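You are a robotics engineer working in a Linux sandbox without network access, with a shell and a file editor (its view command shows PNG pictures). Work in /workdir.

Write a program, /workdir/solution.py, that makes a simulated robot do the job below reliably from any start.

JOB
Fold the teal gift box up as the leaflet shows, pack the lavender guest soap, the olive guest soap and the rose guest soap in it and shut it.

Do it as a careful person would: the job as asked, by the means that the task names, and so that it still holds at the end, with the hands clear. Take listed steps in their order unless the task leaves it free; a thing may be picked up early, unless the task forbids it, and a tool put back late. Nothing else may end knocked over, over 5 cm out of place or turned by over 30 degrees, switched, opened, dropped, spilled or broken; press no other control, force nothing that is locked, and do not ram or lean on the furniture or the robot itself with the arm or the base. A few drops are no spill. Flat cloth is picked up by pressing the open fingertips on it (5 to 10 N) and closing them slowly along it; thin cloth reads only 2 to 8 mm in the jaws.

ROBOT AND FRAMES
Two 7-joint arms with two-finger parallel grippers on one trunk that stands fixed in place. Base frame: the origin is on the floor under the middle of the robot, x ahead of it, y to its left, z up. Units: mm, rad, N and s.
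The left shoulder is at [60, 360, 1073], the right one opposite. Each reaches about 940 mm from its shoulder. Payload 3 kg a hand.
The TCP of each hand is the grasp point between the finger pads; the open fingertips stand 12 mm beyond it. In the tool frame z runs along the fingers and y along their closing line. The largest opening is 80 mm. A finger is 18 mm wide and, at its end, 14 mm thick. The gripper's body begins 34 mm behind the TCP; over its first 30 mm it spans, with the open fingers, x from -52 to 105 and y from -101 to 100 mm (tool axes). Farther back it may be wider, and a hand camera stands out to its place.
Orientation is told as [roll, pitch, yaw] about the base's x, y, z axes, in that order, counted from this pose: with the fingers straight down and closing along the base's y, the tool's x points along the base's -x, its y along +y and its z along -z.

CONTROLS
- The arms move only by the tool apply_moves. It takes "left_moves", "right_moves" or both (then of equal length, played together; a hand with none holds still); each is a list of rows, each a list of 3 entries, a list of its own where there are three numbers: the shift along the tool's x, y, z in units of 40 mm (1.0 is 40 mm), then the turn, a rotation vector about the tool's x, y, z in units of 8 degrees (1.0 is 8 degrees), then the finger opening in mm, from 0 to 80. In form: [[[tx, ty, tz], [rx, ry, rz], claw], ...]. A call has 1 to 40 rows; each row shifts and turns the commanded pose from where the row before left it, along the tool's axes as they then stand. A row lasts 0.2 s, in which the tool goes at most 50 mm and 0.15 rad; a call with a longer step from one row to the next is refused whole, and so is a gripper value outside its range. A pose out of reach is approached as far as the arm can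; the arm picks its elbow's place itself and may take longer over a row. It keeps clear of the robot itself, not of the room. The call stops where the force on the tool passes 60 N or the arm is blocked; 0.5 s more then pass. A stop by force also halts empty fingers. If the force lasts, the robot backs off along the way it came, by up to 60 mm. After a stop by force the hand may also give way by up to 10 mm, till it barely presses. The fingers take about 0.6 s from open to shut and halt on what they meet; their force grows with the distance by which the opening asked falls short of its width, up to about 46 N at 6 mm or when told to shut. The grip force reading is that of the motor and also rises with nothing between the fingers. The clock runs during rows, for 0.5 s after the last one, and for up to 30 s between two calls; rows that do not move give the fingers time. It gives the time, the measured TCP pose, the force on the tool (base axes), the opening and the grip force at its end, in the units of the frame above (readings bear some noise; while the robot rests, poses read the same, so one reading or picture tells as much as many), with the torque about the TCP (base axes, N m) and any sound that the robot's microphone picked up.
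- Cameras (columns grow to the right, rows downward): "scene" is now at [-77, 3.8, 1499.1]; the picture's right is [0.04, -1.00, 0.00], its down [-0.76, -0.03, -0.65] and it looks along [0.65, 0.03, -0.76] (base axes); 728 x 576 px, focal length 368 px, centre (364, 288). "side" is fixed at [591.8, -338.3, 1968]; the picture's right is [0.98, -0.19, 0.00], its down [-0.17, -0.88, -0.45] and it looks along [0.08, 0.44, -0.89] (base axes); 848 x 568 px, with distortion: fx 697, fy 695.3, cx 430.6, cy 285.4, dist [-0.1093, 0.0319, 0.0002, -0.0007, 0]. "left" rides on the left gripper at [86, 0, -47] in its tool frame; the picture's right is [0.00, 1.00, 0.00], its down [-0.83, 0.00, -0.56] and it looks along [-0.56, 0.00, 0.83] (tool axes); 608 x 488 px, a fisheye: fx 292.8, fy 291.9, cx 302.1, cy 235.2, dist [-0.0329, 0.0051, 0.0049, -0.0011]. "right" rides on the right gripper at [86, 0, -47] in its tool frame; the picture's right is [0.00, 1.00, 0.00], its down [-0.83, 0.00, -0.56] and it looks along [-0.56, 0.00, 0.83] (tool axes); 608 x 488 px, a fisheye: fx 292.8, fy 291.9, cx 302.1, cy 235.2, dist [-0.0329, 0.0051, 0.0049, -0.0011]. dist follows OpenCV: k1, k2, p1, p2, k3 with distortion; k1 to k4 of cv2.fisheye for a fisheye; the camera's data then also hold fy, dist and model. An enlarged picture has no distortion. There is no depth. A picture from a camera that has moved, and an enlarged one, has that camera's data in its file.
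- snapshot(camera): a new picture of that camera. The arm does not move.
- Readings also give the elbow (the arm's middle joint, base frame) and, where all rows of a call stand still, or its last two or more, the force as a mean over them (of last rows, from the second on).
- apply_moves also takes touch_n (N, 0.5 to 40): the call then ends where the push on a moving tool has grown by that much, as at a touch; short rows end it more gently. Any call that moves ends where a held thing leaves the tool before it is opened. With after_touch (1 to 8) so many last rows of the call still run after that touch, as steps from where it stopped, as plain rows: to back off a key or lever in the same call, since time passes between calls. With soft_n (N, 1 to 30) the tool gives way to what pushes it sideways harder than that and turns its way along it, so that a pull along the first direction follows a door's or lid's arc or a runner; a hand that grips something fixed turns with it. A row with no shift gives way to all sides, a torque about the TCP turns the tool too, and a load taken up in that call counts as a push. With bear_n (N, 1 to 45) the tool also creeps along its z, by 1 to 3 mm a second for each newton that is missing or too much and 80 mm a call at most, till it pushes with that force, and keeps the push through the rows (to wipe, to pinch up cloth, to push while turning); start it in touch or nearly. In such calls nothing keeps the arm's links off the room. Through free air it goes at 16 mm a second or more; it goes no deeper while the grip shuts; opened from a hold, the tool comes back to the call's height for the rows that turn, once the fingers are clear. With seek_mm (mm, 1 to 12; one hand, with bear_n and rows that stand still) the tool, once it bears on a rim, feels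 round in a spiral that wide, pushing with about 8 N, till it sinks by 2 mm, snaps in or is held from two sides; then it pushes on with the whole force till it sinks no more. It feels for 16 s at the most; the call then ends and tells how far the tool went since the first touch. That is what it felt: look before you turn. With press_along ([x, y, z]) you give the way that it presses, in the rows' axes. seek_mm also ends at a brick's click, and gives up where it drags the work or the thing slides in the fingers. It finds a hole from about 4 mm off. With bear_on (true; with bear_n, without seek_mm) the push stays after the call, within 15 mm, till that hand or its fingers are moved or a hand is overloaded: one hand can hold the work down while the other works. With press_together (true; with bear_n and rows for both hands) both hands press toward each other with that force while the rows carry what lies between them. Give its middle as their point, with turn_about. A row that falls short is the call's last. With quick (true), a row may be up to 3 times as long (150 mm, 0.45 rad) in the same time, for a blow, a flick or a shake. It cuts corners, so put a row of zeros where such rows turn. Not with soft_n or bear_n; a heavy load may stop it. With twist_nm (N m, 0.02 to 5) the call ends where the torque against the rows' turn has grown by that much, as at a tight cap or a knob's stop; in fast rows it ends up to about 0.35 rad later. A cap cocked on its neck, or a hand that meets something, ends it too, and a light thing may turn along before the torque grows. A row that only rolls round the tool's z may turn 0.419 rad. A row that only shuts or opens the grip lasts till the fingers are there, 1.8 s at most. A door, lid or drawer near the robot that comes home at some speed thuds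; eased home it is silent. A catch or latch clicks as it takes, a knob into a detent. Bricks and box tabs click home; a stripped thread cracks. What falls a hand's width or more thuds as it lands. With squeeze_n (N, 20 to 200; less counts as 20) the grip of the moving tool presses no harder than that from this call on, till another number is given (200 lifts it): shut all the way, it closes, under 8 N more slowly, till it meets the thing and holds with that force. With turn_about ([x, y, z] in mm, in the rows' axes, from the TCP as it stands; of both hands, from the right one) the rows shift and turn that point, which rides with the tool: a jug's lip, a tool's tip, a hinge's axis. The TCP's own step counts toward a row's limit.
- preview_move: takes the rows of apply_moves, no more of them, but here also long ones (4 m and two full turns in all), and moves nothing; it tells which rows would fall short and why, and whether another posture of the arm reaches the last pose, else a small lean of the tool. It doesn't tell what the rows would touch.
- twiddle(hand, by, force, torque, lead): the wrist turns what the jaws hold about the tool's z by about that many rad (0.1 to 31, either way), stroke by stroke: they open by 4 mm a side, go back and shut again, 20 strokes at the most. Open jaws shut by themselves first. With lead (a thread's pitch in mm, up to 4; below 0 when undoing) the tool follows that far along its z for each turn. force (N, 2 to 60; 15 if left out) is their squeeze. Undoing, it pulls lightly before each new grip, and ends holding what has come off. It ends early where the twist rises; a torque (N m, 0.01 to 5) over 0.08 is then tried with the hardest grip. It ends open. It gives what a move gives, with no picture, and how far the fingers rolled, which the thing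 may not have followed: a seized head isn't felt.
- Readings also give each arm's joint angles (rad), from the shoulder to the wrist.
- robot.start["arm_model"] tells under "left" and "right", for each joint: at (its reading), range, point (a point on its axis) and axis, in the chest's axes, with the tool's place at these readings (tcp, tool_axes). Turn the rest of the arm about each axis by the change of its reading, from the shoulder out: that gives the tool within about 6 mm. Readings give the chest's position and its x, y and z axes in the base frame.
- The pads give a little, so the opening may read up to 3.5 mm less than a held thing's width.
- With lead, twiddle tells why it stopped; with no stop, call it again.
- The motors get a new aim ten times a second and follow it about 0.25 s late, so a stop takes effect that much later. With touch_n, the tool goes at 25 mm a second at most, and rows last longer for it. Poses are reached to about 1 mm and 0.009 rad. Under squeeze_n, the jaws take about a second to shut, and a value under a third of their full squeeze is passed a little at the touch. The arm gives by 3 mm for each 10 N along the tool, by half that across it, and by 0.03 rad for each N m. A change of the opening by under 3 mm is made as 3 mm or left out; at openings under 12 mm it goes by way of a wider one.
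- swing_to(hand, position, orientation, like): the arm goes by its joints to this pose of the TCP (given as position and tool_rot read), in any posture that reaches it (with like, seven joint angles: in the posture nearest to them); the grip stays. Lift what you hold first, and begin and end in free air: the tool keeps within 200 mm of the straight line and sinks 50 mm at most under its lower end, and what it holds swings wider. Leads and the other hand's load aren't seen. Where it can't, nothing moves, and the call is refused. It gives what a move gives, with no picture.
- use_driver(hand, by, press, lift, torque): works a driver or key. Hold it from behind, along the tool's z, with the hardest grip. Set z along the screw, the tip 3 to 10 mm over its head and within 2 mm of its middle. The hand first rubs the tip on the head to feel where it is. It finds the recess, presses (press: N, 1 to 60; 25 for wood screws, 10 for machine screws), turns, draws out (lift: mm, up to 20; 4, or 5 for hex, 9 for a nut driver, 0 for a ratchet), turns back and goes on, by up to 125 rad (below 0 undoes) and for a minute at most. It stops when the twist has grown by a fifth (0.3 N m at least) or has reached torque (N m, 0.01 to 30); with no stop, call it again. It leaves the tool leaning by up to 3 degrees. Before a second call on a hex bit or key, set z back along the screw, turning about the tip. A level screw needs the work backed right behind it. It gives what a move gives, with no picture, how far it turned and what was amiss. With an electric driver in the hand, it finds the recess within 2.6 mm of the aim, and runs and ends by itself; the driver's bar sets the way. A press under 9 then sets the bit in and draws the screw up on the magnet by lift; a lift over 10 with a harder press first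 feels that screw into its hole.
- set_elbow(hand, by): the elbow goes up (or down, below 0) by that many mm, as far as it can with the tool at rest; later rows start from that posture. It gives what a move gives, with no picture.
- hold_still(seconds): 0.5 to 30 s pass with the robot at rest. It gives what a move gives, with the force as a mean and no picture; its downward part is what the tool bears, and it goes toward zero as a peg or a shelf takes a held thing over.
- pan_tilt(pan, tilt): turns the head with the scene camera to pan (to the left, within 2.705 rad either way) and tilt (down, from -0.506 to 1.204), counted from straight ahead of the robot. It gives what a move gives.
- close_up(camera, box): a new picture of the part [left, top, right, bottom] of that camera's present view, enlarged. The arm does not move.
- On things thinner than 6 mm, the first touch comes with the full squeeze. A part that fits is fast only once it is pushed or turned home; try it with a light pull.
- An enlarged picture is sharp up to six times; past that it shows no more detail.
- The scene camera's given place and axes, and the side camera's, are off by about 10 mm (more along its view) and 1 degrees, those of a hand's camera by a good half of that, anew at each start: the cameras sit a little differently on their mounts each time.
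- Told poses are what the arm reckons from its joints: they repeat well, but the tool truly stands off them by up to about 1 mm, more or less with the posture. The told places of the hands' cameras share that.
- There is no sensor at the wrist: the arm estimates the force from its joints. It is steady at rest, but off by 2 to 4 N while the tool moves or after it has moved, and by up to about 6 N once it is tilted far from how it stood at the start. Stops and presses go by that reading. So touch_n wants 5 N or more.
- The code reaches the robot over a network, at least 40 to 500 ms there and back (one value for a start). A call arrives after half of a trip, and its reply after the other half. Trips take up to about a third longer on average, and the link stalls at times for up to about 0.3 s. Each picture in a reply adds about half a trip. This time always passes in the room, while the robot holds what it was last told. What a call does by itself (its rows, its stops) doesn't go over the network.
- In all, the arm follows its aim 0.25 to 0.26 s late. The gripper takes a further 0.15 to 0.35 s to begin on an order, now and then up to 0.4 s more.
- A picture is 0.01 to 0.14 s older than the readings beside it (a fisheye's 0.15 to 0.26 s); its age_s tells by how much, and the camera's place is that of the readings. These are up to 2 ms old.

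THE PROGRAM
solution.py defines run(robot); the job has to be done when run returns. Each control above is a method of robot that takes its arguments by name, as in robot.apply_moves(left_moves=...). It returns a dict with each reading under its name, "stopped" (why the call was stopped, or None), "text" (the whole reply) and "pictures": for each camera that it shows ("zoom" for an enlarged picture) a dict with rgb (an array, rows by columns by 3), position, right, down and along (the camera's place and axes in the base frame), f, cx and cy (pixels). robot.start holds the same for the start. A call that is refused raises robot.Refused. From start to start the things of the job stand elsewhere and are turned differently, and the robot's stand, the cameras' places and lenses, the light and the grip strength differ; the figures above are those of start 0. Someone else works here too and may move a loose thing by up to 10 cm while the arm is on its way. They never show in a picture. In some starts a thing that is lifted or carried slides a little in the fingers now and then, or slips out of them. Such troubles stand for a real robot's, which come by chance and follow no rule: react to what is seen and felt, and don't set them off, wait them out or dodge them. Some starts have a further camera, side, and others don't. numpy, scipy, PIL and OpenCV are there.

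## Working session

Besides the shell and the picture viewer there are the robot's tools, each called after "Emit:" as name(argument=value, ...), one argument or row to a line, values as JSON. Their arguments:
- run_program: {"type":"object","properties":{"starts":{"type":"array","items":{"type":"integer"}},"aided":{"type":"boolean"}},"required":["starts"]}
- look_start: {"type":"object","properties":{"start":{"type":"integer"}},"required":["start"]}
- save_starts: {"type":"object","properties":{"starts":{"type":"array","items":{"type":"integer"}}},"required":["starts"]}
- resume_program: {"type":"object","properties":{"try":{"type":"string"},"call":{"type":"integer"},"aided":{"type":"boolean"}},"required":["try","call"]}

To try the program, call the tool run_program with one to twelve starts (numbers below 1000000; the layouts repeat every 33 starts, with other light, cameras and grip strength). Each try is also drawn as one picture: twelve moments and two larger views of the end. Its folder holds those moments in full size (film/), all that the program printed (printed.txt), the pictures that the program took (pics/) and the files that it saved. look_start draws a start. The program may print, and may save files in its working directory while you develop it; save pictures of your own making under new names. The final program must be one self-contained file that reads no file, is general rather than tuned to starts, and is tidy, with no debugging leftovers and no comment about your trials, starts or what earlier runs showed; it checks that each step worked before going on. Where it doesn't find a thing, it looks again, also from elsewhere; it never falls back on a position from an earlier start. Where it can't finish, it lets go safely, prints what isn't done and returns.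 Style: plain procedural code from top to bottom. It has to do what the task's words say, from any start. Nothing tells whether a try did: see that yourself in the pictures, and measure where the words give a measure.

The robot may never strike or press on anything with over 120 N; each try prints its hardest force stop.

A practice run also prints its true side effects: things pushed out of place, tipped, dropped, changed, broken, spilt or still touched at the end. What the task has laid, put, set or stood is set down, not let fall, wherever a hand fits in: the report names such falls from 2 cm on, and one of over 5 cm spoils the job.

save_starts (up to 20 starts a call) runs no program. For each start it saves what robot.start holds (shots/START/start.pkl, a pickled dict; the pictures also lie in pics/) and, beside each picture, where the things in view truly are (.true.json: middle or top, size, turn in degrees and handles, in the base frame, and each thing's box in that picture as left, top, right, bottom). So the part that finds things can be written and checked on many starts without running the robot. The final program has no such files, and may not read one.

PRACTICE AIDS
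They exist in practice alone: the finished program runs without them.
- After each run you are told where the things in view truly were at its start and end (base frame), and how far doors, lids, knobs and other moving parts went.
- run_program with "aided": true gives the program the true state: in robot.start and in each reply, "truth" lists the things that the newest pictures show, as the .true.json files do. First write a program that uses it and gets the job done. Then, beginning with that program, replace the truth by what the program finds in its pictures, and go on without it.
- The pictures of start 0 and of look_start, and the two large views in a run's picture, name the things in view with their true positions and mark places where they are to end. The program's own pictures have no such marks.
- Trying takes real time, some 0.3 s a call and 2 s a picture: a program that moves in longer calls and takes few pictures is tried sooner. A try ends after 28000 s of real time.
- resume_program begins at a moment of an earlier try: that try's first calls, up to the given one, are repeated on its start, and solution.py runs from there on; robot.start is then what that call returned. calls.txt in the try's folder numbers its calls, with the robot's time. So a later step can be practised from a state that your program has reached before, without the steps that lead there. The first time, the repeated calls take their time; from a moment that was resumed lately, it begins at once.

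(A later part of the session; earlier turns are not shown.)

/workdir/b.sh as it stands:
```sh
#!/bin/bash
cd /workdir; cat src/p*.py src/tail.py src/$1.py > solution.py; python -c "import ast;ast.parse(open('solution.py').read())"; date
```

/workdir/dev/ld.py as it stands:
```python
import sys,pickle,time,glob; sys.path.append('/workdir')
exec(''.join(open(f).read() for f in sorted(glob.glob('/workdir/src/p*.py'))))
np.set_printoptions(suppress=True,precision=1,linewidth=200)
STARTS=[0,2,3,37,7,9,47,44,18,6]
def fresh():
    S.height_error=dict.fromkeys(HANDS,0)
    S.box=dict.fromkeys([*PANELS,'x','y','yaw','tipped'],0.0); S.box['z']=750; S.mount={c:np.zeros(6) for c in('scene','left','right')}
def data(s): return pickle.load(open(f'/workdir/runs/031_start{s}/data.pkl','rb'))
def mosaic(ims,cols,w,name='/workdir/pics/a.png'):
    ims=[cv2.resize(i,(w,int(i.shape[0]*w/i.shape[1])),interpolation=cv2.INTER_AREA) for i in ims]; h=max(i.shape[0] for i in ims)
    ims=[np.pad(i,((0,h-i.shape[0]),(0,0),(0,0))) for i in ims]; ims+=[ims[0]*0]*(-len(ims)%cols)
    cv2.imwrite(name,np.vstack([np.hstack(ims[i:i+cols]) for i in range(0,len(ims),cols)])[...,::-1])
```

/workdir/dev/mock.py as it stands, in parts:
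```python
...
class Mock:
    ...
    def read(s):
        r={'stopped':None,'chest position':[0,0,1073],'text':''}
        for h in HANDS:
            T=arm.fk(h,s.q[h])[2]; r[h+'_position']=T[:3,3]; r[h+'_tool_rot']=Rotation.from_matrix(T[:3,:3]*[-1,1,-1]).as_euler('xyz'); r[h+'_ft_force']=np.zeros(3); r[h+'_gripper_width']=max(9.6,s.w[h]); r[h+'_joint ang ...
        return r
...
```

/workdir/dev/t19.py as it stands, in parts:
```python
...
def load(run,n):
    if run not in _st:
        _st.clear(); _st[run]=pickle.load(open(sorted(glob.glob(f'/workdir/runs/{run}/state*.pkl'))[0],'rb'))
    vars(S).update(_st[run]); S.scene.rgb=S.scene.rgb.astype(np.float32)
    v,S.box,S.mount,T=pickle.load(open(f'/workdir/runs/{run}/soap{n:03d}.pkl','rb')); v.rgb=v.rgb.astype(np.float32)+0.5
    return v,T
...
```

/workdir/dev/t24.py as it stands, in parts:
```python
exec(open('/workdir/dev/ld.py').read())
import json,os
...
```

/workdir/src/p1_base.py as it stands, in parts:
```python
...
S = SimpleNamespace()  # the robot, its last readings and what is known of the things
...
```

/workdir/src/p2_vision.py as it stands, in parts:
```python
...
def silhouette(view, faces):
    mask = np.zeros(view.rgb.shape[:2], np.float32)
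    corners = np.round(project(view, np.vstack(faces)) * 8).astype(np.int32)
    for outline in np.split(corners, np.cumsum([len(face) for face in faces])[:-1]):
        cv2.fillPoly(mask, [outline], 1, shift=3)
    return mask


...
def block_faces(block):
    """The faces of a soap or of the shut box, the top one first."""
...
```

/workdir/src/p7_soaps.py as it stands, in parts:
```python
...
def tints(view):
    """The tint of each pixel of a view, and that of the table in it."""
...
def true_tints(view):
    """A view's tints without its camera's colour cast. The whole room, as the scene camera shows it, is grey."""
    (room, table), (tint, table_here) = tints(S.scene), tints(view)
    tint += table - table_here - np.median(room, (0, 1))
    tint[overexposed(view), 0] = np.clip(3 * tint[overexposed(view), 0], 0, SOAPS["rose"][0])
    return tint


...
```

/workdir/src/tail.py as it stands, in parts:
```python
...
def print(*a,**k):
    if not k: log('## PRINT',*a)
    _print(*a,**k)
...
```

Emit:
run_program(
  starts=[20,21,22,23,24],
)

```text
start 20: the program ran to its end; ended at 1104 s after 506 calls; force stops 0; side effects: none; picture: runs/064_start20/film.png
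truly, at the start (base frame, mm): teal gift box middle [657.0, 231.0, 742.0], turned -84.0 degrees; lavender guest soap middle [650.0, -64.0, 761.0], turned -83.0 degrees; teal gift box inside top [659.0, 231.0, 744.0], turned -84.0 degrees; olive guest soap middle [721.0, -59.0, 761.0], turned -86.0 degrees; rose guest soap middle [793.0, -54.0, 761.0], turned -89.0 degrees; teal gift box left side middle [644.0, 351.0, 742.0], turned to 0.0 degrees (shut 90.0, open 0.0); teal gift box left front ear middle [557.0, 341.0, 742.0], turned to -0.0 degrees (shut 90.0, open 0.0); teal gift box left back ear middle [728.0, 360.0, 742.0], turned to 0.0 degrees (shut 90.0, open 0.0); teal gift box front wall middle [572.0, 221.0, 742.0], turned to -0.0 degrees (shut 90.0, open 0.0); teal gift box wall top middle [545.0, 218.0, 742.0], turned to -0.0 degrees (shut 90.0, open 0.0); teal gift box inner wall middle [518.0, 215.0, 742.0], turned to -0.0 degrees (shut 90.0, open 0.0); teal gift box back wall middle [742.0, 241.0, 742.0], turned to -0.0 degrees (shut 90.0, open 0.0); teal gift box left lid wing middle [813.0, 359.0, 742.0], turned to 0.0 degrees (shut 90.0, open 0.0); soap drying board middle [721.0, -59.0, 746.0], turned -86.0 degrees; teal gift box right front ear middle [584.0, 102.0, 742.0], turned to -0.0 degrees (shut 90.0, open 0.0); teal gift box lid middle [822.0, 250.0, 742.0], turned to -0.0 degrees (shut 90.0, open 0.0)
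truly, at the end (base frame, mm): teal gift box middle [580.0, 141.0, 742.0], turned 5.0 degrees; lavender guest soap middle [650.0, -63.0, 761.0], turned -83.0 degrees; teal gift box inside top [580.0, 143.0, 744.0], turned 5.0 degrees; olive guest soap middle [722.0, -58.0, 761.0], turned -86.0 degrees; rose guest soap middle [794.0, -53.0, 761.0], turned -89.0 degrees; soap drying board middle [722.0, -58.0, 746.0], turned -86.0 degrees; teal gift box right front ear middle [653.0, 89.0, 767.0], turned to 89.6 degrees (shut 90.0, open 0.0); teal gift box wall top middle [585.0, 83.0, 790.0], turned to 90.5 degrees (shut 90.0, open 0.0); teal gift box front wall middle [585.0, 80.0, 766.0], turned to 89.4 degrees (shut 90.0, open 0.0); teal gift box inner wall middle [585.0, 87.0, 767.0], turned to 88.6 degrees (shut 90.0, open 0.0); teal gift box right side middle [677.0, 150.0, 766.0], turned to 89.2 degrees (shut 90.0, open 0.0); teal gift box left front ear middle [518.0, 77.0, 767.0], turned to 89.6 degrees (shut 90.0, open 0.0); teal gift box right back ear middle [644.0, 207.0, 767.0], turned to 86.7 degrees (shut 90.0, open 0.0); teal gift box left side middle [484.0, 133.0, 766.0], turned to 89.2 degrees (shut 90.0, open 0.0); teal gift box back wall middle [573.0, 221.0, 758.0], turned to 39.5 degrees (shut 90.0, open 0.0); teal gift box left back ear middle [505.0, 195.0, 767.0], turned to 86.3 degrees (shut 90.0, open 0.0)
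truly, parts that move: teal gift box left side turns from 90 (shut) to 0 (open) degrees: 0 at the start, 0 to 134.9 on the way, 89.2 at the end; teal gift box left front ear turns from 90 (shut) to 0 (open) degrees: -0 at the start, -1.3 to 130.7 on the way, 89.6 at the end; teal gift box left back ear turns from 90 (shut) to 0 (open) degrees: 0 at the start, -1.3 to 149.1 on the way, 86.3 at the end; teal gift box front wall turns from 90 (shut) to 0 (open) degrees: -0 at the start, -0 to 91.5 on the way, 89.4 at the end; teal gift box wall top turns from 90 (shut) to 0 (open) degrees: -0 at the start, -1.6 to 98 on the way, 90.5 at the end; teal gift box inner wall turns from 90 (shut) to 0 (open) degrees: -0 at the start, -2.1 to 111.4 on the way, 88.6 at the end; teal gift box back wall turns from 90 (shut) to 0 (open) degrees: -0 at the start, -0.6 to 90.5 on the way, 39.5 at the end; teal gift box left lid wing turns from 90 (shut) to 0 (open) degrees: 0 at the start, -0.1 to 170.2 on the way, 100.1 at the end
pack_soap: the fingers did not get down beside the lavender soap
pack_soap: the lavender soap is not where it was seen
pack_soap: the lavender soap is not where it was seen
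pack_soap: the lavender soap is not where it was seen
Not done: packing the lavender soap, packing the olive soap, packing the rose soap, checking that all soaps are in, shutting the lid

start 21: the program ran to its end; ended at 1018 s after 508 calls; force stops 0; side effects: none; picture: runs/064_start21/film.png
truly, at the start (base frame, mm): teal gift box middle [580.0, 299.0, 742.0], turned -113.0 degrees; lavender guest soap middle [620.0, -80.0, 761.0], turned -10.0 degrees; teal gift box inside top [582.0, 299.0, 744.0], turned -113.0 degrees; olive guest soap middle [636.0, -10.0, 761.0], turned -13.0 degrees; rose guest soap middle [653.0, 60.0, 761.0], turned -16.0 degrees; teal gift box wall top middle [475.0, 343.0, 742.0], turned to -0.0 degrees (shut 90.0, open 0.0); teal gift box inner wall middle [451.0, 353.0, 742.0], turned to -0.0 degrees (shut 90.0, open 0.0); teal gift box front wall middle [501.0, 332.0, 742.0], turned to -0.0 degrees (shut 90.0, open 0.0); teal gift box left front ear middle [545.0, 444.0, 742.0], turned to -0.0 degrees (shut 90.0, open 0.0); teal gift box right front ear middle [453.0, 222.0, 742.0], turned to -0.0 degrees (shut 90.0, open 0.0); hand towel middle [645.0, -321.0, 1173.0], its own corners [[525.0, -337.0, 1045.0], [763.0, -320.0, 1047.0], [759.0, -297.0, 1055.0], [527.0, -326.0, 1057.0]], 6% lying open; teal gift box left side middle [626.0, 411.0, 742.0], turned to 0.0 degrees (shut 90.0, open 0.0); teal gift box right side middle [534.0, 188.0, 742.0], turned to 0.0 degrees (shut 90.0, open 0.0); soap drying board middle [636.0, -10.0, 746.0], turned -13.0 degrees; teal gift box back wall middle [659.0, 266.0, 742.0], turned to -0.0 degrees (shut 90.0, open 0.0); teal gift box left back ear middle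 [705.0, 378.0, 742.0], turned to 0.0 degrees (shut 90.0, open 0.0)
truly, at the end (base frame, mm): teal gift box middle [511.0, 212.0, 742.0], turned 4.0 degrees; lavender guest soap middle [552.0, 222.0, 754.0], turned -87.0 degrees; teal gift box inside top [511.0, 214.0, 744.0], turned 4.0 degrees; olive guest soap middle [508.0, 220.0, 754.0], turned -87.0 degrees; rose guest soap middle [465.0, 216.0, 754.0], turned 95.0 degrees; hand towel middle [645.0, -321.0, 1173.0], its own corners [[525.0, -337.0, 1045.0], [763.0, -320.0, 1047.0], [759.0, -297.0, 1055.0], [527.0, -326.0, 1057.0]], 6% lying open; teal gift box left back ear middle [437.0, 265.0, 766.0], turned to 89.4 degrees (shut 90.0, open 0.0); teal gift box back wall middle [506.0, 274.0, 766.0], turned to 87.6 degrees (shut 90.0, open 0.0); teal gift box left lid wing middle [422.0, 210.0, 770.0], turned to 98.6 degrees (shut 90.0, open 0.0); teal gift box left side middle [415.0, 204.0, 766.0], turned to 89.7 degrees (shut 90.0, open 0.0); teal gift box lid middle [511.0, 219.0, 787.0], turned to 95.3 degrees (shut 90.0, open 0.0); teal gift box right back ear middle [576.0, 276.0, 766.0], turned to 89.5 degrees (shut 90.0, open 0.0)
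truly, parts that move: teal gift box wall top turns from 90 (shut) to 0 (open) degrees: -0 at the start, -1 to 97.8 on the way, 89.9 at the end; teal gift box inner wall turns from 90 (shut) to 0 (open) degrees: -0 at the start, -0.7 to 112.4 on the way, 89.2 at the end; teal gift box front wall turns from 90 (shut) to 0 (open) degrees: -0 at the start, -0 to 90.5 on the way, 89.4 at the end; teal gift box left front ear turns from 90 (shut) to 0 (open) degrees: -0 at the start, -0.9 to 128.1 on the way, 89.6 at the end; teal gift box right front ear turns from 90 (shut) to 0 (open) degrees: -0 at the start, -0 to 129 on the way, 89.6 at the end; teal gift box left side turns from 90 (shut) to 0 (open) degrees: 0 at the start, 0 to 134.7 on the way, 89.7 at the end; teal gift box right side turns from 90 (shut) to 0 (open) degrees: 0 at the start, 0 to 133.2 on the way, 89.7 at the end; teal gift box back wall turns from 90 (shut) to 0 (open) degrees: -0 at the start, -0.5 to 90.5 on the way, 87.6 at the end
The box is folded, packed and shut.

start 22: the program ran to its end; ended at 1049 s after 504 calls; force stops 0; side effects: none; picture: runs/064_start22/film.png
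truly, at the start (base frame, mm): teal gift box middle [651.0, 140.0, 751.0], turned -52.0 degrees; lavender guest soap middle [664.0, -139.0, 770.0], turned -70.0 degrees; teal gift box inside top [653.0, 141.0, 752.0], turned -52.0 degrees; olive guest soap middle [733.0, -118.0, 770.0], turned -73.0 degrees; rose guest soap middle [801.0, -97.0, 770.0], turned -76.0 degrees; teal gift box left back ear middle [645.0, 288.0, 751.0], turned to 0.0 degrees (shut 90.0, open 0.0); teal gift box left side middle [577.0, 236.0, 751.0], turned to 0.0 degrees (shut 90.0, open 0.0); teal gift box back wall middle [719.0, 193.0, 751.0], turned to -0.0 degrees (shut 90.0, open 0.0); teal gift box left lid wing middle [717.0, 331.0, 751.0], turned to 0.0 degrees (shut 90.0, open 0.0); teal gift box left front ear middle [508.0, 182.0, 751.0], turned to -0.0 degrees (shut 90.0, open 0.0); hand towel middle [680.0, -446.0, 1182.0], its own corners [[561.0, -468.0, 1054.0], [798.0, -438.0, 1056.0], [792.0, -416.0, 1064.0], [563.0, -457.0, 1065.0]], 6% lying open; soap drying board middle [733.0, -118.0, 754.0], turned -73.0 degrees; teal gift box lid middle [783.0, 243.0, 751.0], turned to -0.0 degrees (shut 90.0, open 0.0); teal gift box front wall middle [584.0, 88.0, 751.0], turned to -0.0 degrees (shut 90.0, open 0.0); teal gift box wall top middle [562.0, 71.0, 751.0], turned to -0.0 degrees (shut 90.0, open 0.0); teal gift box right front ear middle [656.0, -8.0, 751.0], turned to -0.0 degrees (shut 90.0, open 0.0)
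truly, at the end (base frame, mm): teal gift box middle [550.0, 115.0, 751.0], turned 9.0 degrees; lavender guest soap middle [588.0, 129.0, 763.0], turned -82.0 degrees; teal gift box inside top [549.0, 117.0, 752.0], turned 9.0 degrees; olive guest soap middle [544.0, 122.0, 763.0], turned -82.0 degrees; rose guest soap middle [504.0, 118.0, 763.0], turned 98.0 degrees; hand towel middle [680.0, -446.0, 1182.0], its own corners [[561.0, -468.0, 1054.0], [798.0, -438.0, 1056.0], [792.0, -416.0, 1064.0], [563.0, -457.0, 1065.0]], 6% lying open; teal gift box left back ear middle [472.0, 162.0, 775.0], turned to 89.4 degrees (shut 90.0, open 0.0)
truly, parts that move: teal gift box left back ear turns from 90 (shut) to 0 (open) degrees: 0 at the start, -1.9 to 149.9 on the way, 89.4 at the end; teal gift box left side turns from 90 (shut) to 0 (open) degrees: 0 at the start, 0 to 135.3 on the way, 89.7 at the end; teal gift box back wall turns from 90 (shut) to 0 (open) degrees: -0 at the start, -0.5 to 90.5 on the way, 87.7 at the end; teal gift box left lid wing turns from 90 (shut) to 0 (open) degrees: 0 at the start, 0 to 170.8 on the way, 98.5 at the end; teal gift box left front ear turns from 90 (shut) to 0 (open) degrees: -0 at the start, -1.9 to 130.3 on the way, 89.6 at the end; teal gift box lid turns from 90 (shut) to 0 (open) degrees: -0 at the start, -0.4 to 95.4 on the way, 95.4 at the end; teal gift box front wall turns from 90 (shut) to 0 (open) degrees: -0 at the start, -0 to 91.3 on the way, 89.4 at the end; teal gift box wall top turns from 90 (shut) to 0 (open) degrees: -0 at the start, -0 to 98.6 on the way, 91.5 at the end
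The box is folded, packed and shut.

start 23: the program ran to its end; ended at 1053 s after 506 calls; force stops 0; side effects: none; picture: runs/064_start23/film.png
truly, at the start (base frame, mm): teal gift box middle [644.0, 248.0, 734.0], turned -87.0 degrees; lavender guest soap middle [740.0, 0.0, 753.0], turned 163.0 degrees; teal gift box inside top [645.0, 248.0, 735.0], turned -87.0 degrees; olive guest soap middle [715.0, -67.0, 753.0], turned 160.0 degrees; rose guest soap middle [690.0, -135.0, 753.0], turned 157.0 degrees; teal gift box front wall middle [558.0, 243.0, 734.0], turned to -0.0 degrees (shut 90.0, open 0.0); teal gift box wall top middle [531.0, 242.0, 734.0], turned to -0.0 degrees (shut 90.0, open 0.0); teal gift box inner wall middle [504.0, 240.0, 734.0], turned to -0.0 degrees (shut 90.0, open 0.0); teal gift box left front ear middle [550.0, 363.0, 734.0], turned to -0.0 degrees (shut 90.0, open 0.0); teal gift box left side middle [637.0, 368.0, 734.0], turned to 0.0 degrees (shut 90.0, open 0.0); teal gift box right front ear middle [563.0, 123.0, 734.0], turned to -0.0 degrees (shut 90.0, open 0.0); teal gift box right side middle [650.0, 127.0, 734.0], turned to 0.0 degrees (shut 90.0, open 0.0); teal gift box back wall middle [729.0, 253.0, 734.0], turned to -0.0 degrees (shut 90.0, open 0.0); hand towel middle [666.0, -390.0, 1165.0], its own corners [[546.0, -407.0, 1037.0], [784.0, -388.0, 1039.0], [779.0, -365.0, 1047.0], [548.0, -396.0, 1048.0]], 6% lying open; teal gift box left back ear middle [722.0, 373.0, 734.0], turned to 0.0 degrees (shut 90.0, open 0.0); soap drying board middle [715.0, -67.0, 737.0], turned 160.0 degrees
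truly, at the end (base frame, mm): teal gift box middle [539.0, 143.0, 734.0], turned 4.0 degrees; lavender guest soap middle [579.0, 152.0, 746.0], turned 93.0 degrees; teal gift box inside top [539.0, 145.0, 735.0], turned 4.0 degrees; olive guest soap middle [537.0, 150.0, 746.0], turned 92.0 degrees; rose guest soap middle [497.0, 148.0, 746.0], turned 93.0 degrees; hand towel middle [666.0, -390.0, 1165.0], its own corners [[546.0, -407.0, 1037.0], [784.0, -388.0, 1039.0], [779.0, -365.0, 1047.0], [548.0, -396.0, 1048.0]], 6% lying open; teal gift box left back ear middle [466.0, 196.0, 758.0], turned to 89.5 degrees (shut 90.0, open 0.0); teal gift box back wall middle [535.0, 205.0, 758.0], turned to 87.6 degrees (shut 90.0, open 0.0)
truly, parts that move: teal gift box front wall turns from 90 (shut) to 0 (open) degrees: -0 at the start, -0 to 92.3 on the way, 89.4 at the end; teal gift box wall top turns from 90 (shut) to 0 (open) degrees: -0 at the start, -1.1 to 98.4 on the way, 90.3 at the end; teal gift box inner wall turns from 90 (shut) to 0 (open) degrees: -0 at the start, -1.7 to 111.8 on the way, 88.8 at the end; teal gift box left front ear turns from 90 (shut) to 0 (open) degrees: -0 at the start, -1.9 to 129.6 on the way, 89.6 at the end; teal gift box left side turns from 90 (shut) to 0 (open) degrees: 0 at the start, 0 to 135.3 on the way, 89.7 at the end; teal gift box right front ear turns from 90 (shut) to 0 (open) degrees: -0 at the start, -0 to 130.5 on the way, 89.6 at the end; teal gift box right side turns from 90 (shut) to 0 (open) degrees: 0 at the start, 0 to 133.6 on the way, 89.7 at the end; teal gift box back wall turns from 90 (shut) to 0 (open) degrees: -0 at the start, -0.6 to 90.5 on the way, 87.6 at the end
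The box is folded, packed and shut.

start 24: the program ran to its end; ended at 1142 s after 505 calls; force stops 0; side effects: none; picture: runs/064_start24/film.png
truly, at the start (base frame, mm): teal gift box middle [554.0, 115.0, 750.0], turned -106.0 degrees; lavender guest soap middle [486.0, -263.0, 769.0], turned -18.0 degrees; teal gift box inside top [556.0, 114.0, 751.0], turned -106.0 degrees; olive guest soap middle [511.0, -195.0, 769.0], turned -21.0 degrees; rose guest soap middle [537.0, -128.0, 769.0], turned -24.0 degrees; hand towel middle [557.0, -469.0, 1181.0], its own corners [[436.0, -474.0, 1053.0], [675.0, -478.0, 1055.0], [673.0, -455.0, 1063.0], [439.0, -463.0, 1064.0]], 6% lying open; soap drying board middle [511.0, -195.0, 753.0], turned -21.0 degrees; teal gift box left side middle [587.0, 231.0, 750.0], turned to 0.0 degrees (shut 90.0, open 0.0); teal gift box left back ear middle [669.0, 207.0, 750.0], turned to 0.0 degrees (shut 90.0, open 0.0); teal gift box back wall middle [636.0, 91.0, 750.0], turned to -0.0 degrees (shut 90.0, open 0.0); teal gift box left front ear middle [503.0, 255.0, 750.0], turned to -0.0 degrees (shut 90.0, open 0.0); teal gift box left lid wing middle [747.0, 174.0, 750.0], turned to 0.0 degrees (shut 90.0, open 0.0); teal gift box front wall middle [472.0, 139.0, 750.0], turned to -0.0 degrees (shut 90.0, open 0.0); teal gift box lid middle [714.0, 69.0, 750.0], turned to -0.0 degrees (shut 90.0, open 0.0); teal gift box wall top middle [445.0, 146.0, 750.0], turned to -0.0 degrees (shut 90.0, open 0.0); teal gift box inner wall middle [419.0, 153.0, 750.0], turned to -0.0 degrees (shut 90.0, open 0.0)
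truly, at the end (base frame, mm): teal gift box middle [552.0, 112.0, 750.0], turned 5.0 degrees; lavender guest soap middle [592.0, 124.0, 762.0], turned -86.0 degrees; teal gift box inside top [552.0, 114.0, 751.0], turned 5.0 degrees; olive guest soap middle [550.0, 121.0, 762.0], turned -86.0 degrees; rose guest soap middle [510.0, 117.0, 762.0], turned -86.0 degrees; hand towel middle [557.0, -469.0, 1181.0], its own corners [[436.0, -474.0, 1053.0], [675.0, -478.0, 1055.0], [673.0, -455.0, 1063.0], [439.0, -463.0, 1064.0]], 6% lying open; soap drying board middle [511.0, -195.0, 753.0], turned -21.0 degrees; teal gift box left back ear middle [478.0, 165.0, 774.0], turned to 89.5 degrees (shut 90.0, open 0.0)
truly, parts that move: teal gift box left side turns from 90 (shut) to 0 (open) degrees: 0 at the start, 0 to 133.3 on the way, 89.7 at the end; teal gift box left back ear turns from 90 (shut) to 0 (open) degrees: 0 at the start, 0 to 150.2 on the way, 89.5 at the end; teal gift box back wall turns from 90 (shut) to 0 (open) degrees: -0 at the start, -0.6 to 90.5 on the way, 87.6 at the end; teal gift box left front ear turns from 90 (shut) to 0 (open) degrees: -0 at the start, -0 to 127 on the way, 89.6 at the end; teal gift box left lid wing turns from 90 (shut) to 0 (open) degrees: 0 at the start, 0 to 171.9 on the way, 100.7 at the end; teal gift box front wall turns from 90 (shut) to 0 (open) degrees: -0 at the start, -0 to 90.5 on the way, 89.4 at the end; teal gift box lid turns from 90 (shut) to 0 (open) degrees: -0 at the start, -0.3 to 95.1 on the way, 95.1 at the end; teal gift box wall top turns from 90 (shut) to 0 (open) degrees: -0 at the start, -0 to 97.9 on the way, 90.5 at the end
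The box is folded, packed and shut.
```

```bash
cd /workdir && ls runs/064_start20/pics/*.png | tail -42 | xargs -n1 basename | tr '\n' ' '; tail -130 runs/064_start20/calls.txt | cut -c1-140 | head -70; python - <<'E'
exec(open('/workdir/dev/ld.py').read())
fs=sorted(glob.glob('/workdir/runs/064_start20/pics/*.png'))
h=[f for f in fs if 'zoom' not in f and 'scene' not in f and int(f.split('/')[-1][:3])>300]
print(h)
i=fs.index(h[0])
mosaic([cv2.imread(f)[...,::-1] for f in [fs[i-1]]+h[:5]],3,560)
E
```

```text
187_zoom.png 216_zoom.png 251_zoom.png 286_zoom.png 331_zoom.png 344_zoom.png 359_zoom.png 372_zoom.png 399_zoom.png 425_zoom.png 451_zoom.png 464_zoom.png 474_zoom.png 475_zoom.png 476_zoom.png 477_zoom.png 481_right.png 485_right.png 497_zoom.png 498_zoom.png 499_zoom.png 500_zoom.png 504_right.png 507_right.png 511_right.png 514_right.png 521_zoom.png 522_zoom.png 523_zoom.png 524_zoom.png 528_right.png 531_right.png 534_right.png 537_right.png 544_zoom.png 545_zoom.png 546_zoom.png 547_zoom.png 551_right.png 554_right.png 557_right.png 560_right.png 377 852.5 s apply_moves
378 854.5 s apply_moves
379 856.4 s apply_moves
380 859.2 s swing_to
381 861.5 s apply_moves
382 864.8 s apply_moves
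383 865.8 s apply_moves
384 867.8 s apply_moves
385 871.6 s apply_moves
386 873.0 s apply_moves
387 874.9 s apply_moves
388 880.6 s apply_moves
389 882.4 s hold_still
390 884.2 s apply_moves
391 885.5 s apply_moves
392 888.1 s apply_moves
393 889.9 s apply_moves
394 892.7 s swing_to
395 894.7 s apply_moves
396 897.5 s swing_to
397 900.5 s apply_moves
398 900.8 s close_up
399 904.1 s apply_moves
400 906.5 s swing_to
401 908.0 s apply_moves
402 910.4 s apply_moves
403 911.8 s apply_moves
404 917.8 s apply_moves
405 919.2 s apply_moves
406 920.8 s apply_moves
407 923.1 s apply_moves
408 927.8 s swing_to
409 930.0 s apply_moves
410 930.3 s close_up
411 933.3 s apply_moves
412 936.0 s swing_to
413 938.1 s apply_moves
414 941.3 s apply_moves
415 943.2 s apply_moves
416 944.6 s apply_moves
417 947.0 s apply_moves
418 949.9 s swing_to
419 952.1 s apply_moves
420 952.4 s close_up
421 953.9 s close_up
422 954.6 s close_up
423 955.4 s close_up
424 958.3 s apply_moves
425 960.3 s swing_to
426 962.6 s apply_moves
427 962.9 s snapshot
428 965.3 s apply_moves
429 967.4 s apply_moves
430 967.7 s snapshot
431 969.1 s apply_moves
432 974.9 s apply_moves
433 975.9 s apply_moves
434 978.4 s apply_moves
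435 979.4 s apply_moves
436 981.2 s apply_moves
437 982.2 s apply_moves
438 983.7 s apply_moves
439 985.5 s apply_moves
440 990.4 s swing_to
441 992.4 s apply_moves
442 992.7 s close_up
443 994.3 s close_up
444 995.0 s close_up
445 995.8 s close_up
446 997.9 s apply_moves
['/workdir/runs/064_start20/pics/481_right.png', '/workdir/runs/064_start20/pics/485_right.png', '/workdir/runs/064_start20/pics/504_right.png', '/workdir/runs/064_start20/pics/507_right.png', '/workdir/runs/064_start20/pics/511_right.png', '/workdir/runs/064_start20/pics/514_right.png', '/workdir/runs/064_start20/pics/528_right.png', '/workdir/runs/064_start20/pics/531_right.png', '/workdir/runs/064_start20/pics/534_right.png', '/workdir/runs/064_start20/pics/537_right.png', '/workdir/runs/064_start20/pics/551_right.png', '/workdir/runs/064_start20/pics/554_right.png', '/workdir/runs/064_start20/pics/557_right.png', '/workdir/runs/064_start20/pics/560_right.png']
```

View /workdir/pics/a.png

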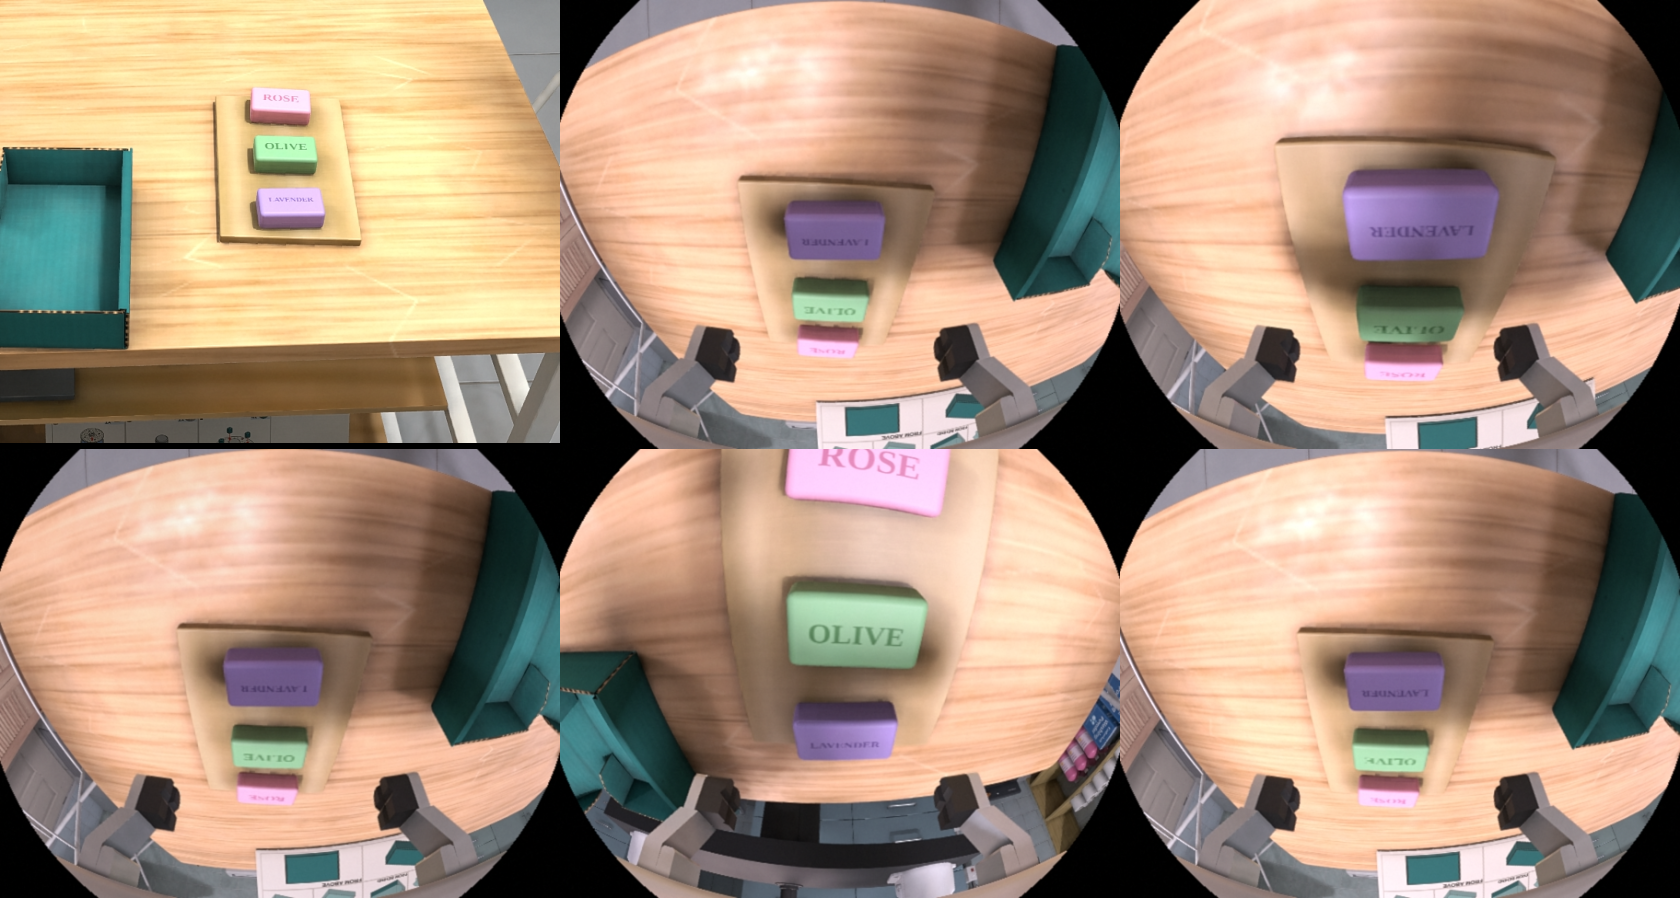

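```bash
cd /workdir && cat dev/t21.py; echo ------; cat dev/t26.py; echo -----; cat dev/t27.py; echo ----; cat dev/t28.py; ls shots | tr '\n' ' '
```

```text
exec(open('/workdir/dev/t20.py').read().split("\nif __name__")[0])
import collections; C=collections.Counter(); E=collections.defaultdict(list)
part=int(sys.argv[1])
for k,(run,n,name,v,t,inview) in enumerate(allcases()):
    if part: v.rgb=np.minimum(255,v.rgb*1.25)
    if (part or not inview) and k%2: continue
    S.soaps={name:{**t,'x':t['x']+3}} if v.camera!='scene' and length(v.pose[:3,3]-middle_of(t))<200 else {}
    r=spot_soap(v,name); kind=('hand' if v.camera!='scene' else 'scene')+('-box' if in_box(middle_of(t)) else '')
    if not inview:
        if r and length(middle_of(r)-middle_of(t))>30: print('FALSE',run,n,name,kind,middle_of(r),middle_of(t))
        continue
    if not r: print('none',run,n,name,kind); C[kind,'none']+=1; continue
    e=middle_of(r)-middle_of(t); C[kind,r['size'][1]]+=1; E[kind].append([length(e[:2]),abs(e[2]),abs(wrap(r['yaw']-t['yaw'],180))])
    if kind!='scene-box' and (r['size'][1]!=36 or length(e)>7): print('off',run,n,name,kind,e,r['size'])
print(C)
for k in E: print(k,np.mean(E[k],0),np.max(E[k],0))
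------
exec(open('/workdir/dev/ld.py').read())
fresh(); R=[]
for p in sorted(glob.glob('/workdir/runs/06[01]*/look*.pkl')):
    v,S.box,S.mount,T=pickle.load(open(p,'rb')); v.rgb=v.rgb.astype(np.float32)+.5
    a,b=[match_outline(v,f,box_faces,2.5)[1] for f in (tealness(v.rgb),box_field(v))]; R.append((a,b))
    if abs(a-b)>0.04: print(p[14:],round(a,2),round(b,2))
print(len(R),np.mean(R,0)*100)
-----
exec(open('/workdir/dev/t24.py').read().split("\nif __name")[0])
exec(open('/workdir/dev/t20.py').read().split("\nif __name__")[0])
raw=lambda v: np.log((v.rgb[..., ::2] + 4) / (v.rgb[..., 1:2] + 4))
out=[]; B={}
for run,n,name,v,t,inview in allcases():
    if not inview or in_box(middle_of(t)): continue
    m=cv2.erode(silhouette(v,block_faces(t)[:1]),np.ones((5,5)))>0
    if m.sum()<50 or np.median(v.rgb[m].max(-1))>247 or np.median(v.rgb[m].max(-1))<40: continue
    out.append(dict(run=run,name=name,cam=v.camera,top=np.median(raw(v)[m],0),table=tints(v)[1],stable=tints(S.scene)[1],room=np.median(raw(S.scene),(0,1)),near=length(v.pose[:3,3]-middle_of(t))<200))
    if run not in B:
        B[run]={}; d='/workdir/runs/'+run
        k=[int(l.split()[4]) for l in open(d+'/log.txt') if l.startswith('## done') and 'place_blank' in l][0]
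        st=pickle.load(open(f'{d}/state{k:03d}.pkl','rb')); S.box,S.mount=st['box'],st['mount']
        P=sorted(glob.glob(d+'/pics/*.png')); i=[j for j in range(4,len(P)-2) if P[j].endswith('left.png') and P[j+1].endswith('zoom.png') and P[j+2].endswith('right.png')][0]
        for p in P[i:i+3]:
            w=pic(p); m=cv2.erode(silhouette(w,box_faces()),np.ones((9,9)))>0; s=silhouette(w,box_faces())
            B[run][w.camera]=np.median(raw(w)[m],0); B[run][w.camera+'T']=tints(w)[1]
pickle.dump((out,B),open('/tmp/wb.pkl','wb'))
----
import pickle,numpy as np
np.set_printoptions(precision=3,suppress=True)
out,B=pickle.load(open('/tmp/wb.pkl','rb'))
M={'raw':lambda o:o['top'],'table(now)':lambda o:o['top']-o['table']+o['stable']-o['room'],'box+room':lambda o:o['top']-B[o['run']][o['cam']]+B[o['run']]['scene']-o['room'],'box':lambda o:o['top']-B[o['run']][o['cam']]}
M['both']=lambda o:(M['table(now)'](o)+M['box+room'](o))/2
M['table0']=lambda o:o['top']-B[o['run']][o['cam']+'T']+o['stable']-o['room']
M['both0']=lambda o:(M['table0'](o)+M['box+room'](o))/2
for k,f in M.items():
  for hand in (0,1):
    r=[]
    for name in ('lavender','rose','olive'):
        a=np.array(list({o['run']:f(o) for o in out if o['name']==name and (o['cam']!='scene')==hand}.values())); r+=[name[0],a.mean(0),a.std(0),abs(a-a.mean(0)).max(0).round(2)]
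    print(k,'hand' if hand else 'scene',*r)
0 1 10 11 12 13 14 15 16 17 18 19 2 3 33 34 35 36 37 38 39 4 40 41 42 43 44 45 46 47 48 49 5 50 51 52 6 7 8 9 
```

```bash
cd /workdir && echo 'LAST=17' > src/m3.py && ./b.sh m3
```

```text
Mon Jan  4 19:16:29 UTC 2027
```

Emit:
run_program(
  starts=[20],
  aided=true,
)

```text
start 20: the program ran to its end; ended at 1099 s after 492 calls; force stops 0; side effects: none; picture: runs/065_start20/film.png
truly, at the start (base frame, mm): teal gift box middle [657.0, 231.0, 742.0], turned -84.0 degrees; lavender guest soap middle [650.0, -64.0, 761.0], turned -83.0 degrees; teal gift box inside top [659.0, 231.0, 744.0], turned -84.0 degrees; olive guest soap middle [721.0, -59.0, 761.0], turned -86.0 degrees; rose guest soap middle [793.0, -54.0, 761.0], turned -89.0 degrees; teal gift box left side middle [644.0, 351.0, 742.0], turned to 0.0 degrees (shut 90.0, open 0.0); teal gift box left front ear middle [557.0, 341.0, 742.0], turned to -0.0 degrees (shut 90.0, open 0.0); teal gift box left back ear middle [728.0, 360.0, 742.0], turned to 0.0 degrees (shut 90.0, open 0.0); teal gift box front wall middle [572.0, 221.0, 742.0], turned to -0.0 degrees (shut 90.0, open 0.0); teal gift box wall top middle [545.0, 218.0, 742.0], turned to -0.0 degrees (shut 90.0, open 0.0); teal gift box inner wall middle [518.0, 215.0, 742.0], turned to -0.0 degrees (shut 90.0, open 0.0); teal gift box back wall middle [742.0, 241.0, 742.0], turned to -0.0 degrees (shut 90.0, open 0.0); teal gift box left lid wing middle [813.0, 359.0, 742.0], turned to 0.0 degrees (shut 90.0, open 0.0); soap drying board middle [721.0, -59.0, 746.0], turned -86.0 degrees; teal gift box right front ear middle [584.0, 102.0, 742.0], turned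 to -0.0 degrees (shut 90.0, open 0.0); teal gift box lid middle [822.0, 250.0, 742.0], turned to -0.0 degrees (shut 90.0, open 0.0)
truly, at the end (base frame, mm): teal gift box middle [580.0, 141.0, 742.0], turned 5.0 degrees; lavender guest soap middle [650.0, -64.0, 761.0], turned -83.0 degrees; teal gift box inside top [580.0, 143.0, 744.0], turned 5.0 degrees; olive guest soap middle [721.0, -59.0, 761.0], turned -86.0 degrees; rose guest soap middle [793.0, -54.0, 761.0], turned -89.0 degrees; soap drying board middle [721.0, -59.0, 746.0], turned -86.0 degrees; teal gift box wall top middle [585.0, 83.0, 790.0], turned to 90.4 degrees (shut 90.0, open 0.0); teal gift box front wall middle [585.0, 80.0, 766.0], turned to 89.4 degrees (shut 90.0, open 0.0); teal gift box right front ear middle [652.0, 89.0, 767.0], turned to 89.6 degrees (shut 90.0, open 0.0); teal gift box inner wall middle [585.0, 87.0, 767.0], turned to 88.7 degrees (shut 90.0, open 0.0); teal gift box left front ear middle [518.0, 77.0, 767.0], turned to 89.6 degrees (shut 90.0, open 0.0); teal gift box right side middle [676.0, 150.0, 766.0], turned to 89.2 degrees (shut 90.0, open 0.0); teal gift box left side middle [483.0, 133.0, 766.0], turned to 89.2 degrees (shut 90.0, open 0.0); teal gift box right back ear middle [645.0, 207.0, 767.0], turned to 87.0 degrees (shut 90.0, open 0.0); teal gift box left back ear middle [505.0, 195.0, 767.0], turned to 86.9 degrees (shut 90.0, open 0.0); teal gift box back wall middle [573.0, 221.0, 758.0], turned to 39.1 degrees (shut 90.0, open 0.0)
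truly, parts that move: teal gift box left side turns from 90 (shut) to 0 (open) degrees: 0 at the start, 0 to 134.6 on the way, 89.2 at the end; teal gift box left front ear turns from 90 (shut) to 0 (open) degrees: -0 at the start, -0.7 to 130 on the way, 89.6 at the end; teal gift box left back ear turns from 90 (shut) to 0 (open) degrees: 0 at the start, -0.7 to 150.1 on the way, 86.9 at the end; teal gift box front wall turns from 90 (shut) to 0 (open) degrees: -0 at the start, -0 to 90.5 on the way, 89.4 at the end; teal gift box wall top turns from 90 (shut) to 0 (open) degrees: -0 at the start, -1 to 97.8 on the way, 90.4 at the end; teal gift box inner wall turns from 90 (shut) to 0 (open) degrees: -0 at the start, -1.4 to 108.4 on the way, 88.7 at the end; teal gift box back wall turns from 90 (shut) to 0 (open) degrees: -0 at the start, -0.5 to 90.5 on the way, 39.1 at the end; teal gift box left lid wing turns from 90 (shut) to 0 (open) degrees: 0 at the start, 0 to 171.3 on the way, 100.6 at the end
pack_soap: the lavender soap is not where it was seen
pack_soap: the lavender soap is not where it was seen
pack_soap: the lavender soap is not where it was seen
pack_soap: the lavender soap is not where it was seen
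Not done: packing the lavender soap, packing the olive soap, packing the rose soap, checking that all soaps are in, shutting the lid
```

```bash
cd /workdir && grep '## soap' runs/065_start20/log.txt | head -24; cat dev/t20.py; cat > dev/t31.py <<'E'
exec(open('/workdir/dev/ld.py').read())
np.set_printoptions(precision=2)
raw=lambda v: np.log((v.rgb[..., ::2] + 4) / (v.rgb[..., 1:2] + 4))
d='/workdir/runs/065_start20'
vars(S).update(pickle.load(open(sorted(glob.glob(d+'/state*'))[-1],'rb'))); S.scene.rgb=S.scene.rgb.astype(np.float32)
print('room',np.median(raw(S.scene),(0,1)),'table',tints(S.scene)[1])
for f in sorted(glob.glob(d+'/soap*'))[3:9]:
    v=pickle.load(open(f,'rb'))[0]; v.rgb=v.rgb.astype(np.float32)
    o=[]
    for n,s in S.soaps.items():
        m=cv2.erode(silhouette(v,block_faces(s)[:1]),np.ones((5,5)))>0
        o+=[n[0],np.median(v.rgb[m],0),np.median(raw(v)[m],0),np.median(true_tints(v)[m],0)]
    print(v.camera,tints(v)[1],*o)
E
python dev/t31.py
```

```text
## soap lavender scene none
## soap lavender scene none
## soap lavender scene none
## soap lavender scene none
## soap lavender scene none
## soap lavender scene none
## soap lavender scene none
## soap lavender scene none
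## soap lavender scene none
## soap lavender scene none
## soap lavender scene none
## soap lavender scene none
## soap lavender scene none
## soap lavender scene none
## soap lavender scene none
## soap lavender scene none
## soap lavender right [646. -59. 768.] 36 err [-4.3  4.9  7.2] 0.0
## soap olive scene none
## soap olive scene none
## soap olive scene none
## soap olive scene [722. -59. 761.] 36 err [1.  0.2 0. ] -2.2
## soap rose scene none
## soap rose scene none
## soap rose scene none
exec(open('/workdir/dev/t19.py').read().split("\nif __name__")[0])
TRUE={76:[(587,-118,762,143),(540,-173,762,140),(493,-228,762,137)],77:[(659,-68,758,-55),(720,-30,758,-58),(781,9,758,-61)],66:[(842,-42,763,80),(772,-26,763,77),(702,-10,763,74)],67:[(476,-48,767,-125),(533,-92,767,-128),(589,-136,767,-131)],68:[(825,20,756,83),(755,32,756,80),(684,44,756,77)],69:[(590,-342,769,93),(518,-342,769,90),(446,-341,769,87)],70:[(886,-60,755,107),(816,-77,755,104),(746,-95,755,101)],74:[(682,-241,770,-3),(689,-169,770,-6),(696,-97,770,-9)],75:[(695,26,755,136),(643,-23,755,133),(590,-72,755,130)]}
def allcases():
    for d in sorted(glob.glob('/workdir/runs/05[589]_*')+glob.glob('/workdir/runs/060_*')+glob.glob('/workdir/runs/061_start7[67]')):
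        run=os.path.basename(d); took=set()
        for n,name,cam,res in cases(run):
            v,T=load(run,n); t=T.get(name+' guest soap')
            if t: 
                if t.get('tilt',0)>5: continue
                t=(*t['centre'],t['yaw'])
            elif run[:2]=='06' and int(run[-2:]) in TRUE and name not in took:
                t=TRUE[int(run[-2:])][list(SOAPS).index(name)]
                if cam!='scene' and length(v.pose[:3,3]-t[:3])<190: took.add(name)
            else: continue
            t=dict(zip(['x','y','z','yaw'],t),size=(60,36,21)); p=project(v,np.vstack(block_faces(t)))
            inview=(p>0).all() and (p<v.rgb.shape[1::-1]).all()
            yield run,n,name,v,t,inview
if __name__=='__main__':
  np.set_printoptions(precision=2); seen=set()
  for run,n,name,v,t,inview in allcases():
    key=(run,v.camera=='scene')
    if name!='lavender' or not inview or in_box(middle_of(t)) or key in seen: continue
    seen.add(key); ti=true_tints(v); F=block_faces(t); o=[]
    for f in F:
        if in_sight(v,f):
            m=cv2.erode(silhouette(v,[f]),np.ones((5,5)))>0
            if m.sum()>30: o.append(f"{np.median(ti[m],0)} {np.median(v.rgb[m].max(-1)):.0f}")
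    s=silhouette(v,F); ring=(cv2.dilate(s,np.ones((21,21)))-cv2.dilate(s,np.ones((9,9))))>0
    print(run[4:],v.camera,*o,'ring',np.median(ti[ring],0),np.percentile(ti[ring][:,1],95).round(2))
room [ 0.01 -0.01] table [ 0.23 -0.34]
scene [ 0.11 -0.32] l [237. 204. 254.] [0.15 0.22] [0.26 0.21] o [186. 254. 191.] [-0.3  -0.28] [-0.19 -0.28] r [238. 204. 254.] [0.15 0.21] [0.26 0.21]
scene [ 0.17 -0.31] l [nan nan nan] [nan nan] [nan nan] o [nan nan nan] [nan nan] [nan nan] r [nan nan nan] [nan nan] [nan nan]
scene [ 0.15 -0.32] l [nan nan nan] [nan nan] [nan nan] o [nan nan nan] [nan nan] [nan nan] r [nan nan nan] [nan nan] [nan nan]
scene [ 0.1  -0.32] l [237. 204. 254.] [0.15 0.22] [0.27 0.21] o [185. 253. 190.] [-0.31 -0.28] [-0.19 -0.29] r [238. 204. 254.] [0.15 0.21] [0.27 0.2 ]
scene [ 0.17 -0.3 ] l [nan nan nan] [nan nan] [nan nan] o [nan nan nan] [nan nan] [nan nan] r [nan nan nan] [nan nan] [nan nan]
scene [ 0.11 -0.32] l [237. 203. 254.] [0.15 0.22] [0.26 0.22] o [186. 254. 191.] [-0.3  -0.28] [-0.19 -0.28] r [237. 204. 254.] [0.15 0.22] [0.26 0.22]
numpy/_core/fromnumeric.py:3860: RuntimeWarning: Mean of empty slice.
  return _methods._mean(a, axis=axis, dtype=dtype,
numpy/_core/_methods.py:136: RuntimeWarning: invalid value encountered in divide
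  ret = um.true_divide(
```

Emit:
save_starts(
  starts=[330,331,332,333,334,335,336,337,338,339,340,341,342,343,344,345,346,347,348,349],
)

```text
shots/330: start.pkl, pics/000_scene.true.json, pics/000_right.true.json, pics/000_left.true.json, pics/000_side.true.json
shots/331: start.pkl, pics/000_scene.true.json, pics/000_right.true.json, pics/000_left.true.json, pics/000_side.true.json
shots/332: start.pkl, pics/000_scene.true.json, pics/000_right.true.json, pics/000_left.true.json, pics/000_side.true.json
shots/333: start.pkl, pics/000_scene.true.json, pics/000_right.true.json, pics/000_left.true.json, pics/000_side.true.json
shots/334: start.pkl, pics/000_scene.true.json, pics/000_right.true.json, pics/000_left.true.json, pics/000_side.true.json
shots/335: start.pkl, pics/000_scene.true.json, pics/000_right.true.json, pics/000_left.true.json, pics/000_side.true.json
shots/336: start.pkl, pics/000_scene.true.json, pics/000_right.true.json, pics/000_left.true.json, pics/000_side.true.json
shots/337: start.pkl, pics/000_scene.true.json, pics/000_right.true.json, pics/000_left.true.json, pics/000_side.true.json
shots/338: start.pkl, pics/000_scene.true.json, pics/000_right.true.json, pics/000_left.true.json, pics/000_side.true.json
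shots/339: start.pkl, pics/000_scene.true.json, pics/000_right.true.json, pics/000_left.true.json, pics/000_side.true.json
shots/340: start.pkl, pics/000_scene.true.json, pics/000_right.true.json, pics/000_left.true.json, pics/000_side.true.json
shots/341: start.pkl, pics/000_scene.true.json, pics/000_right.true.json, pics/000_left.true.json, pics/000_side.true.json
shots/342: start.pkl, pics/000_scene.true.json, pics/000_right.true.json, pics/000_left.true.json, pics/000_side.true.json
shots/343: start.pkl, pics/000_scene.true.json, pics/000_right.true.json, pics/000_left.true.json, pics/000_side.true.json
shots/344: start.pkl, pics/000_scene.true.json, pics/000_right.true.json, pics/000_left.true.json, pics/000_side.true.json
shots/345: start.pkl, pics/000_scene.true.json, pics/000_right.true.json, pics/000_left.true.json, pics/000_side.true.json
shots/346: start.pkl, pics/000_scene.true.json, pics/000_right.true.json, pics/000_left.true.json, pics/000_side.true.json
shots/347: start.pkl, pics/000_scene.true.json, pics/000_right.true.json, pics/000_left.true.json, pics/000_side.true.json
shots/348: start.pkl, pics/000_scene.true.json, pics/000_right.true.json, pics/000_left.true.json, pics/000_side.true.json
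shots/349: start.pkl, pics/000_scene.true.json, pics/000_right.true.json, pics/000_left.true.json, pics/000_side.true.json
```

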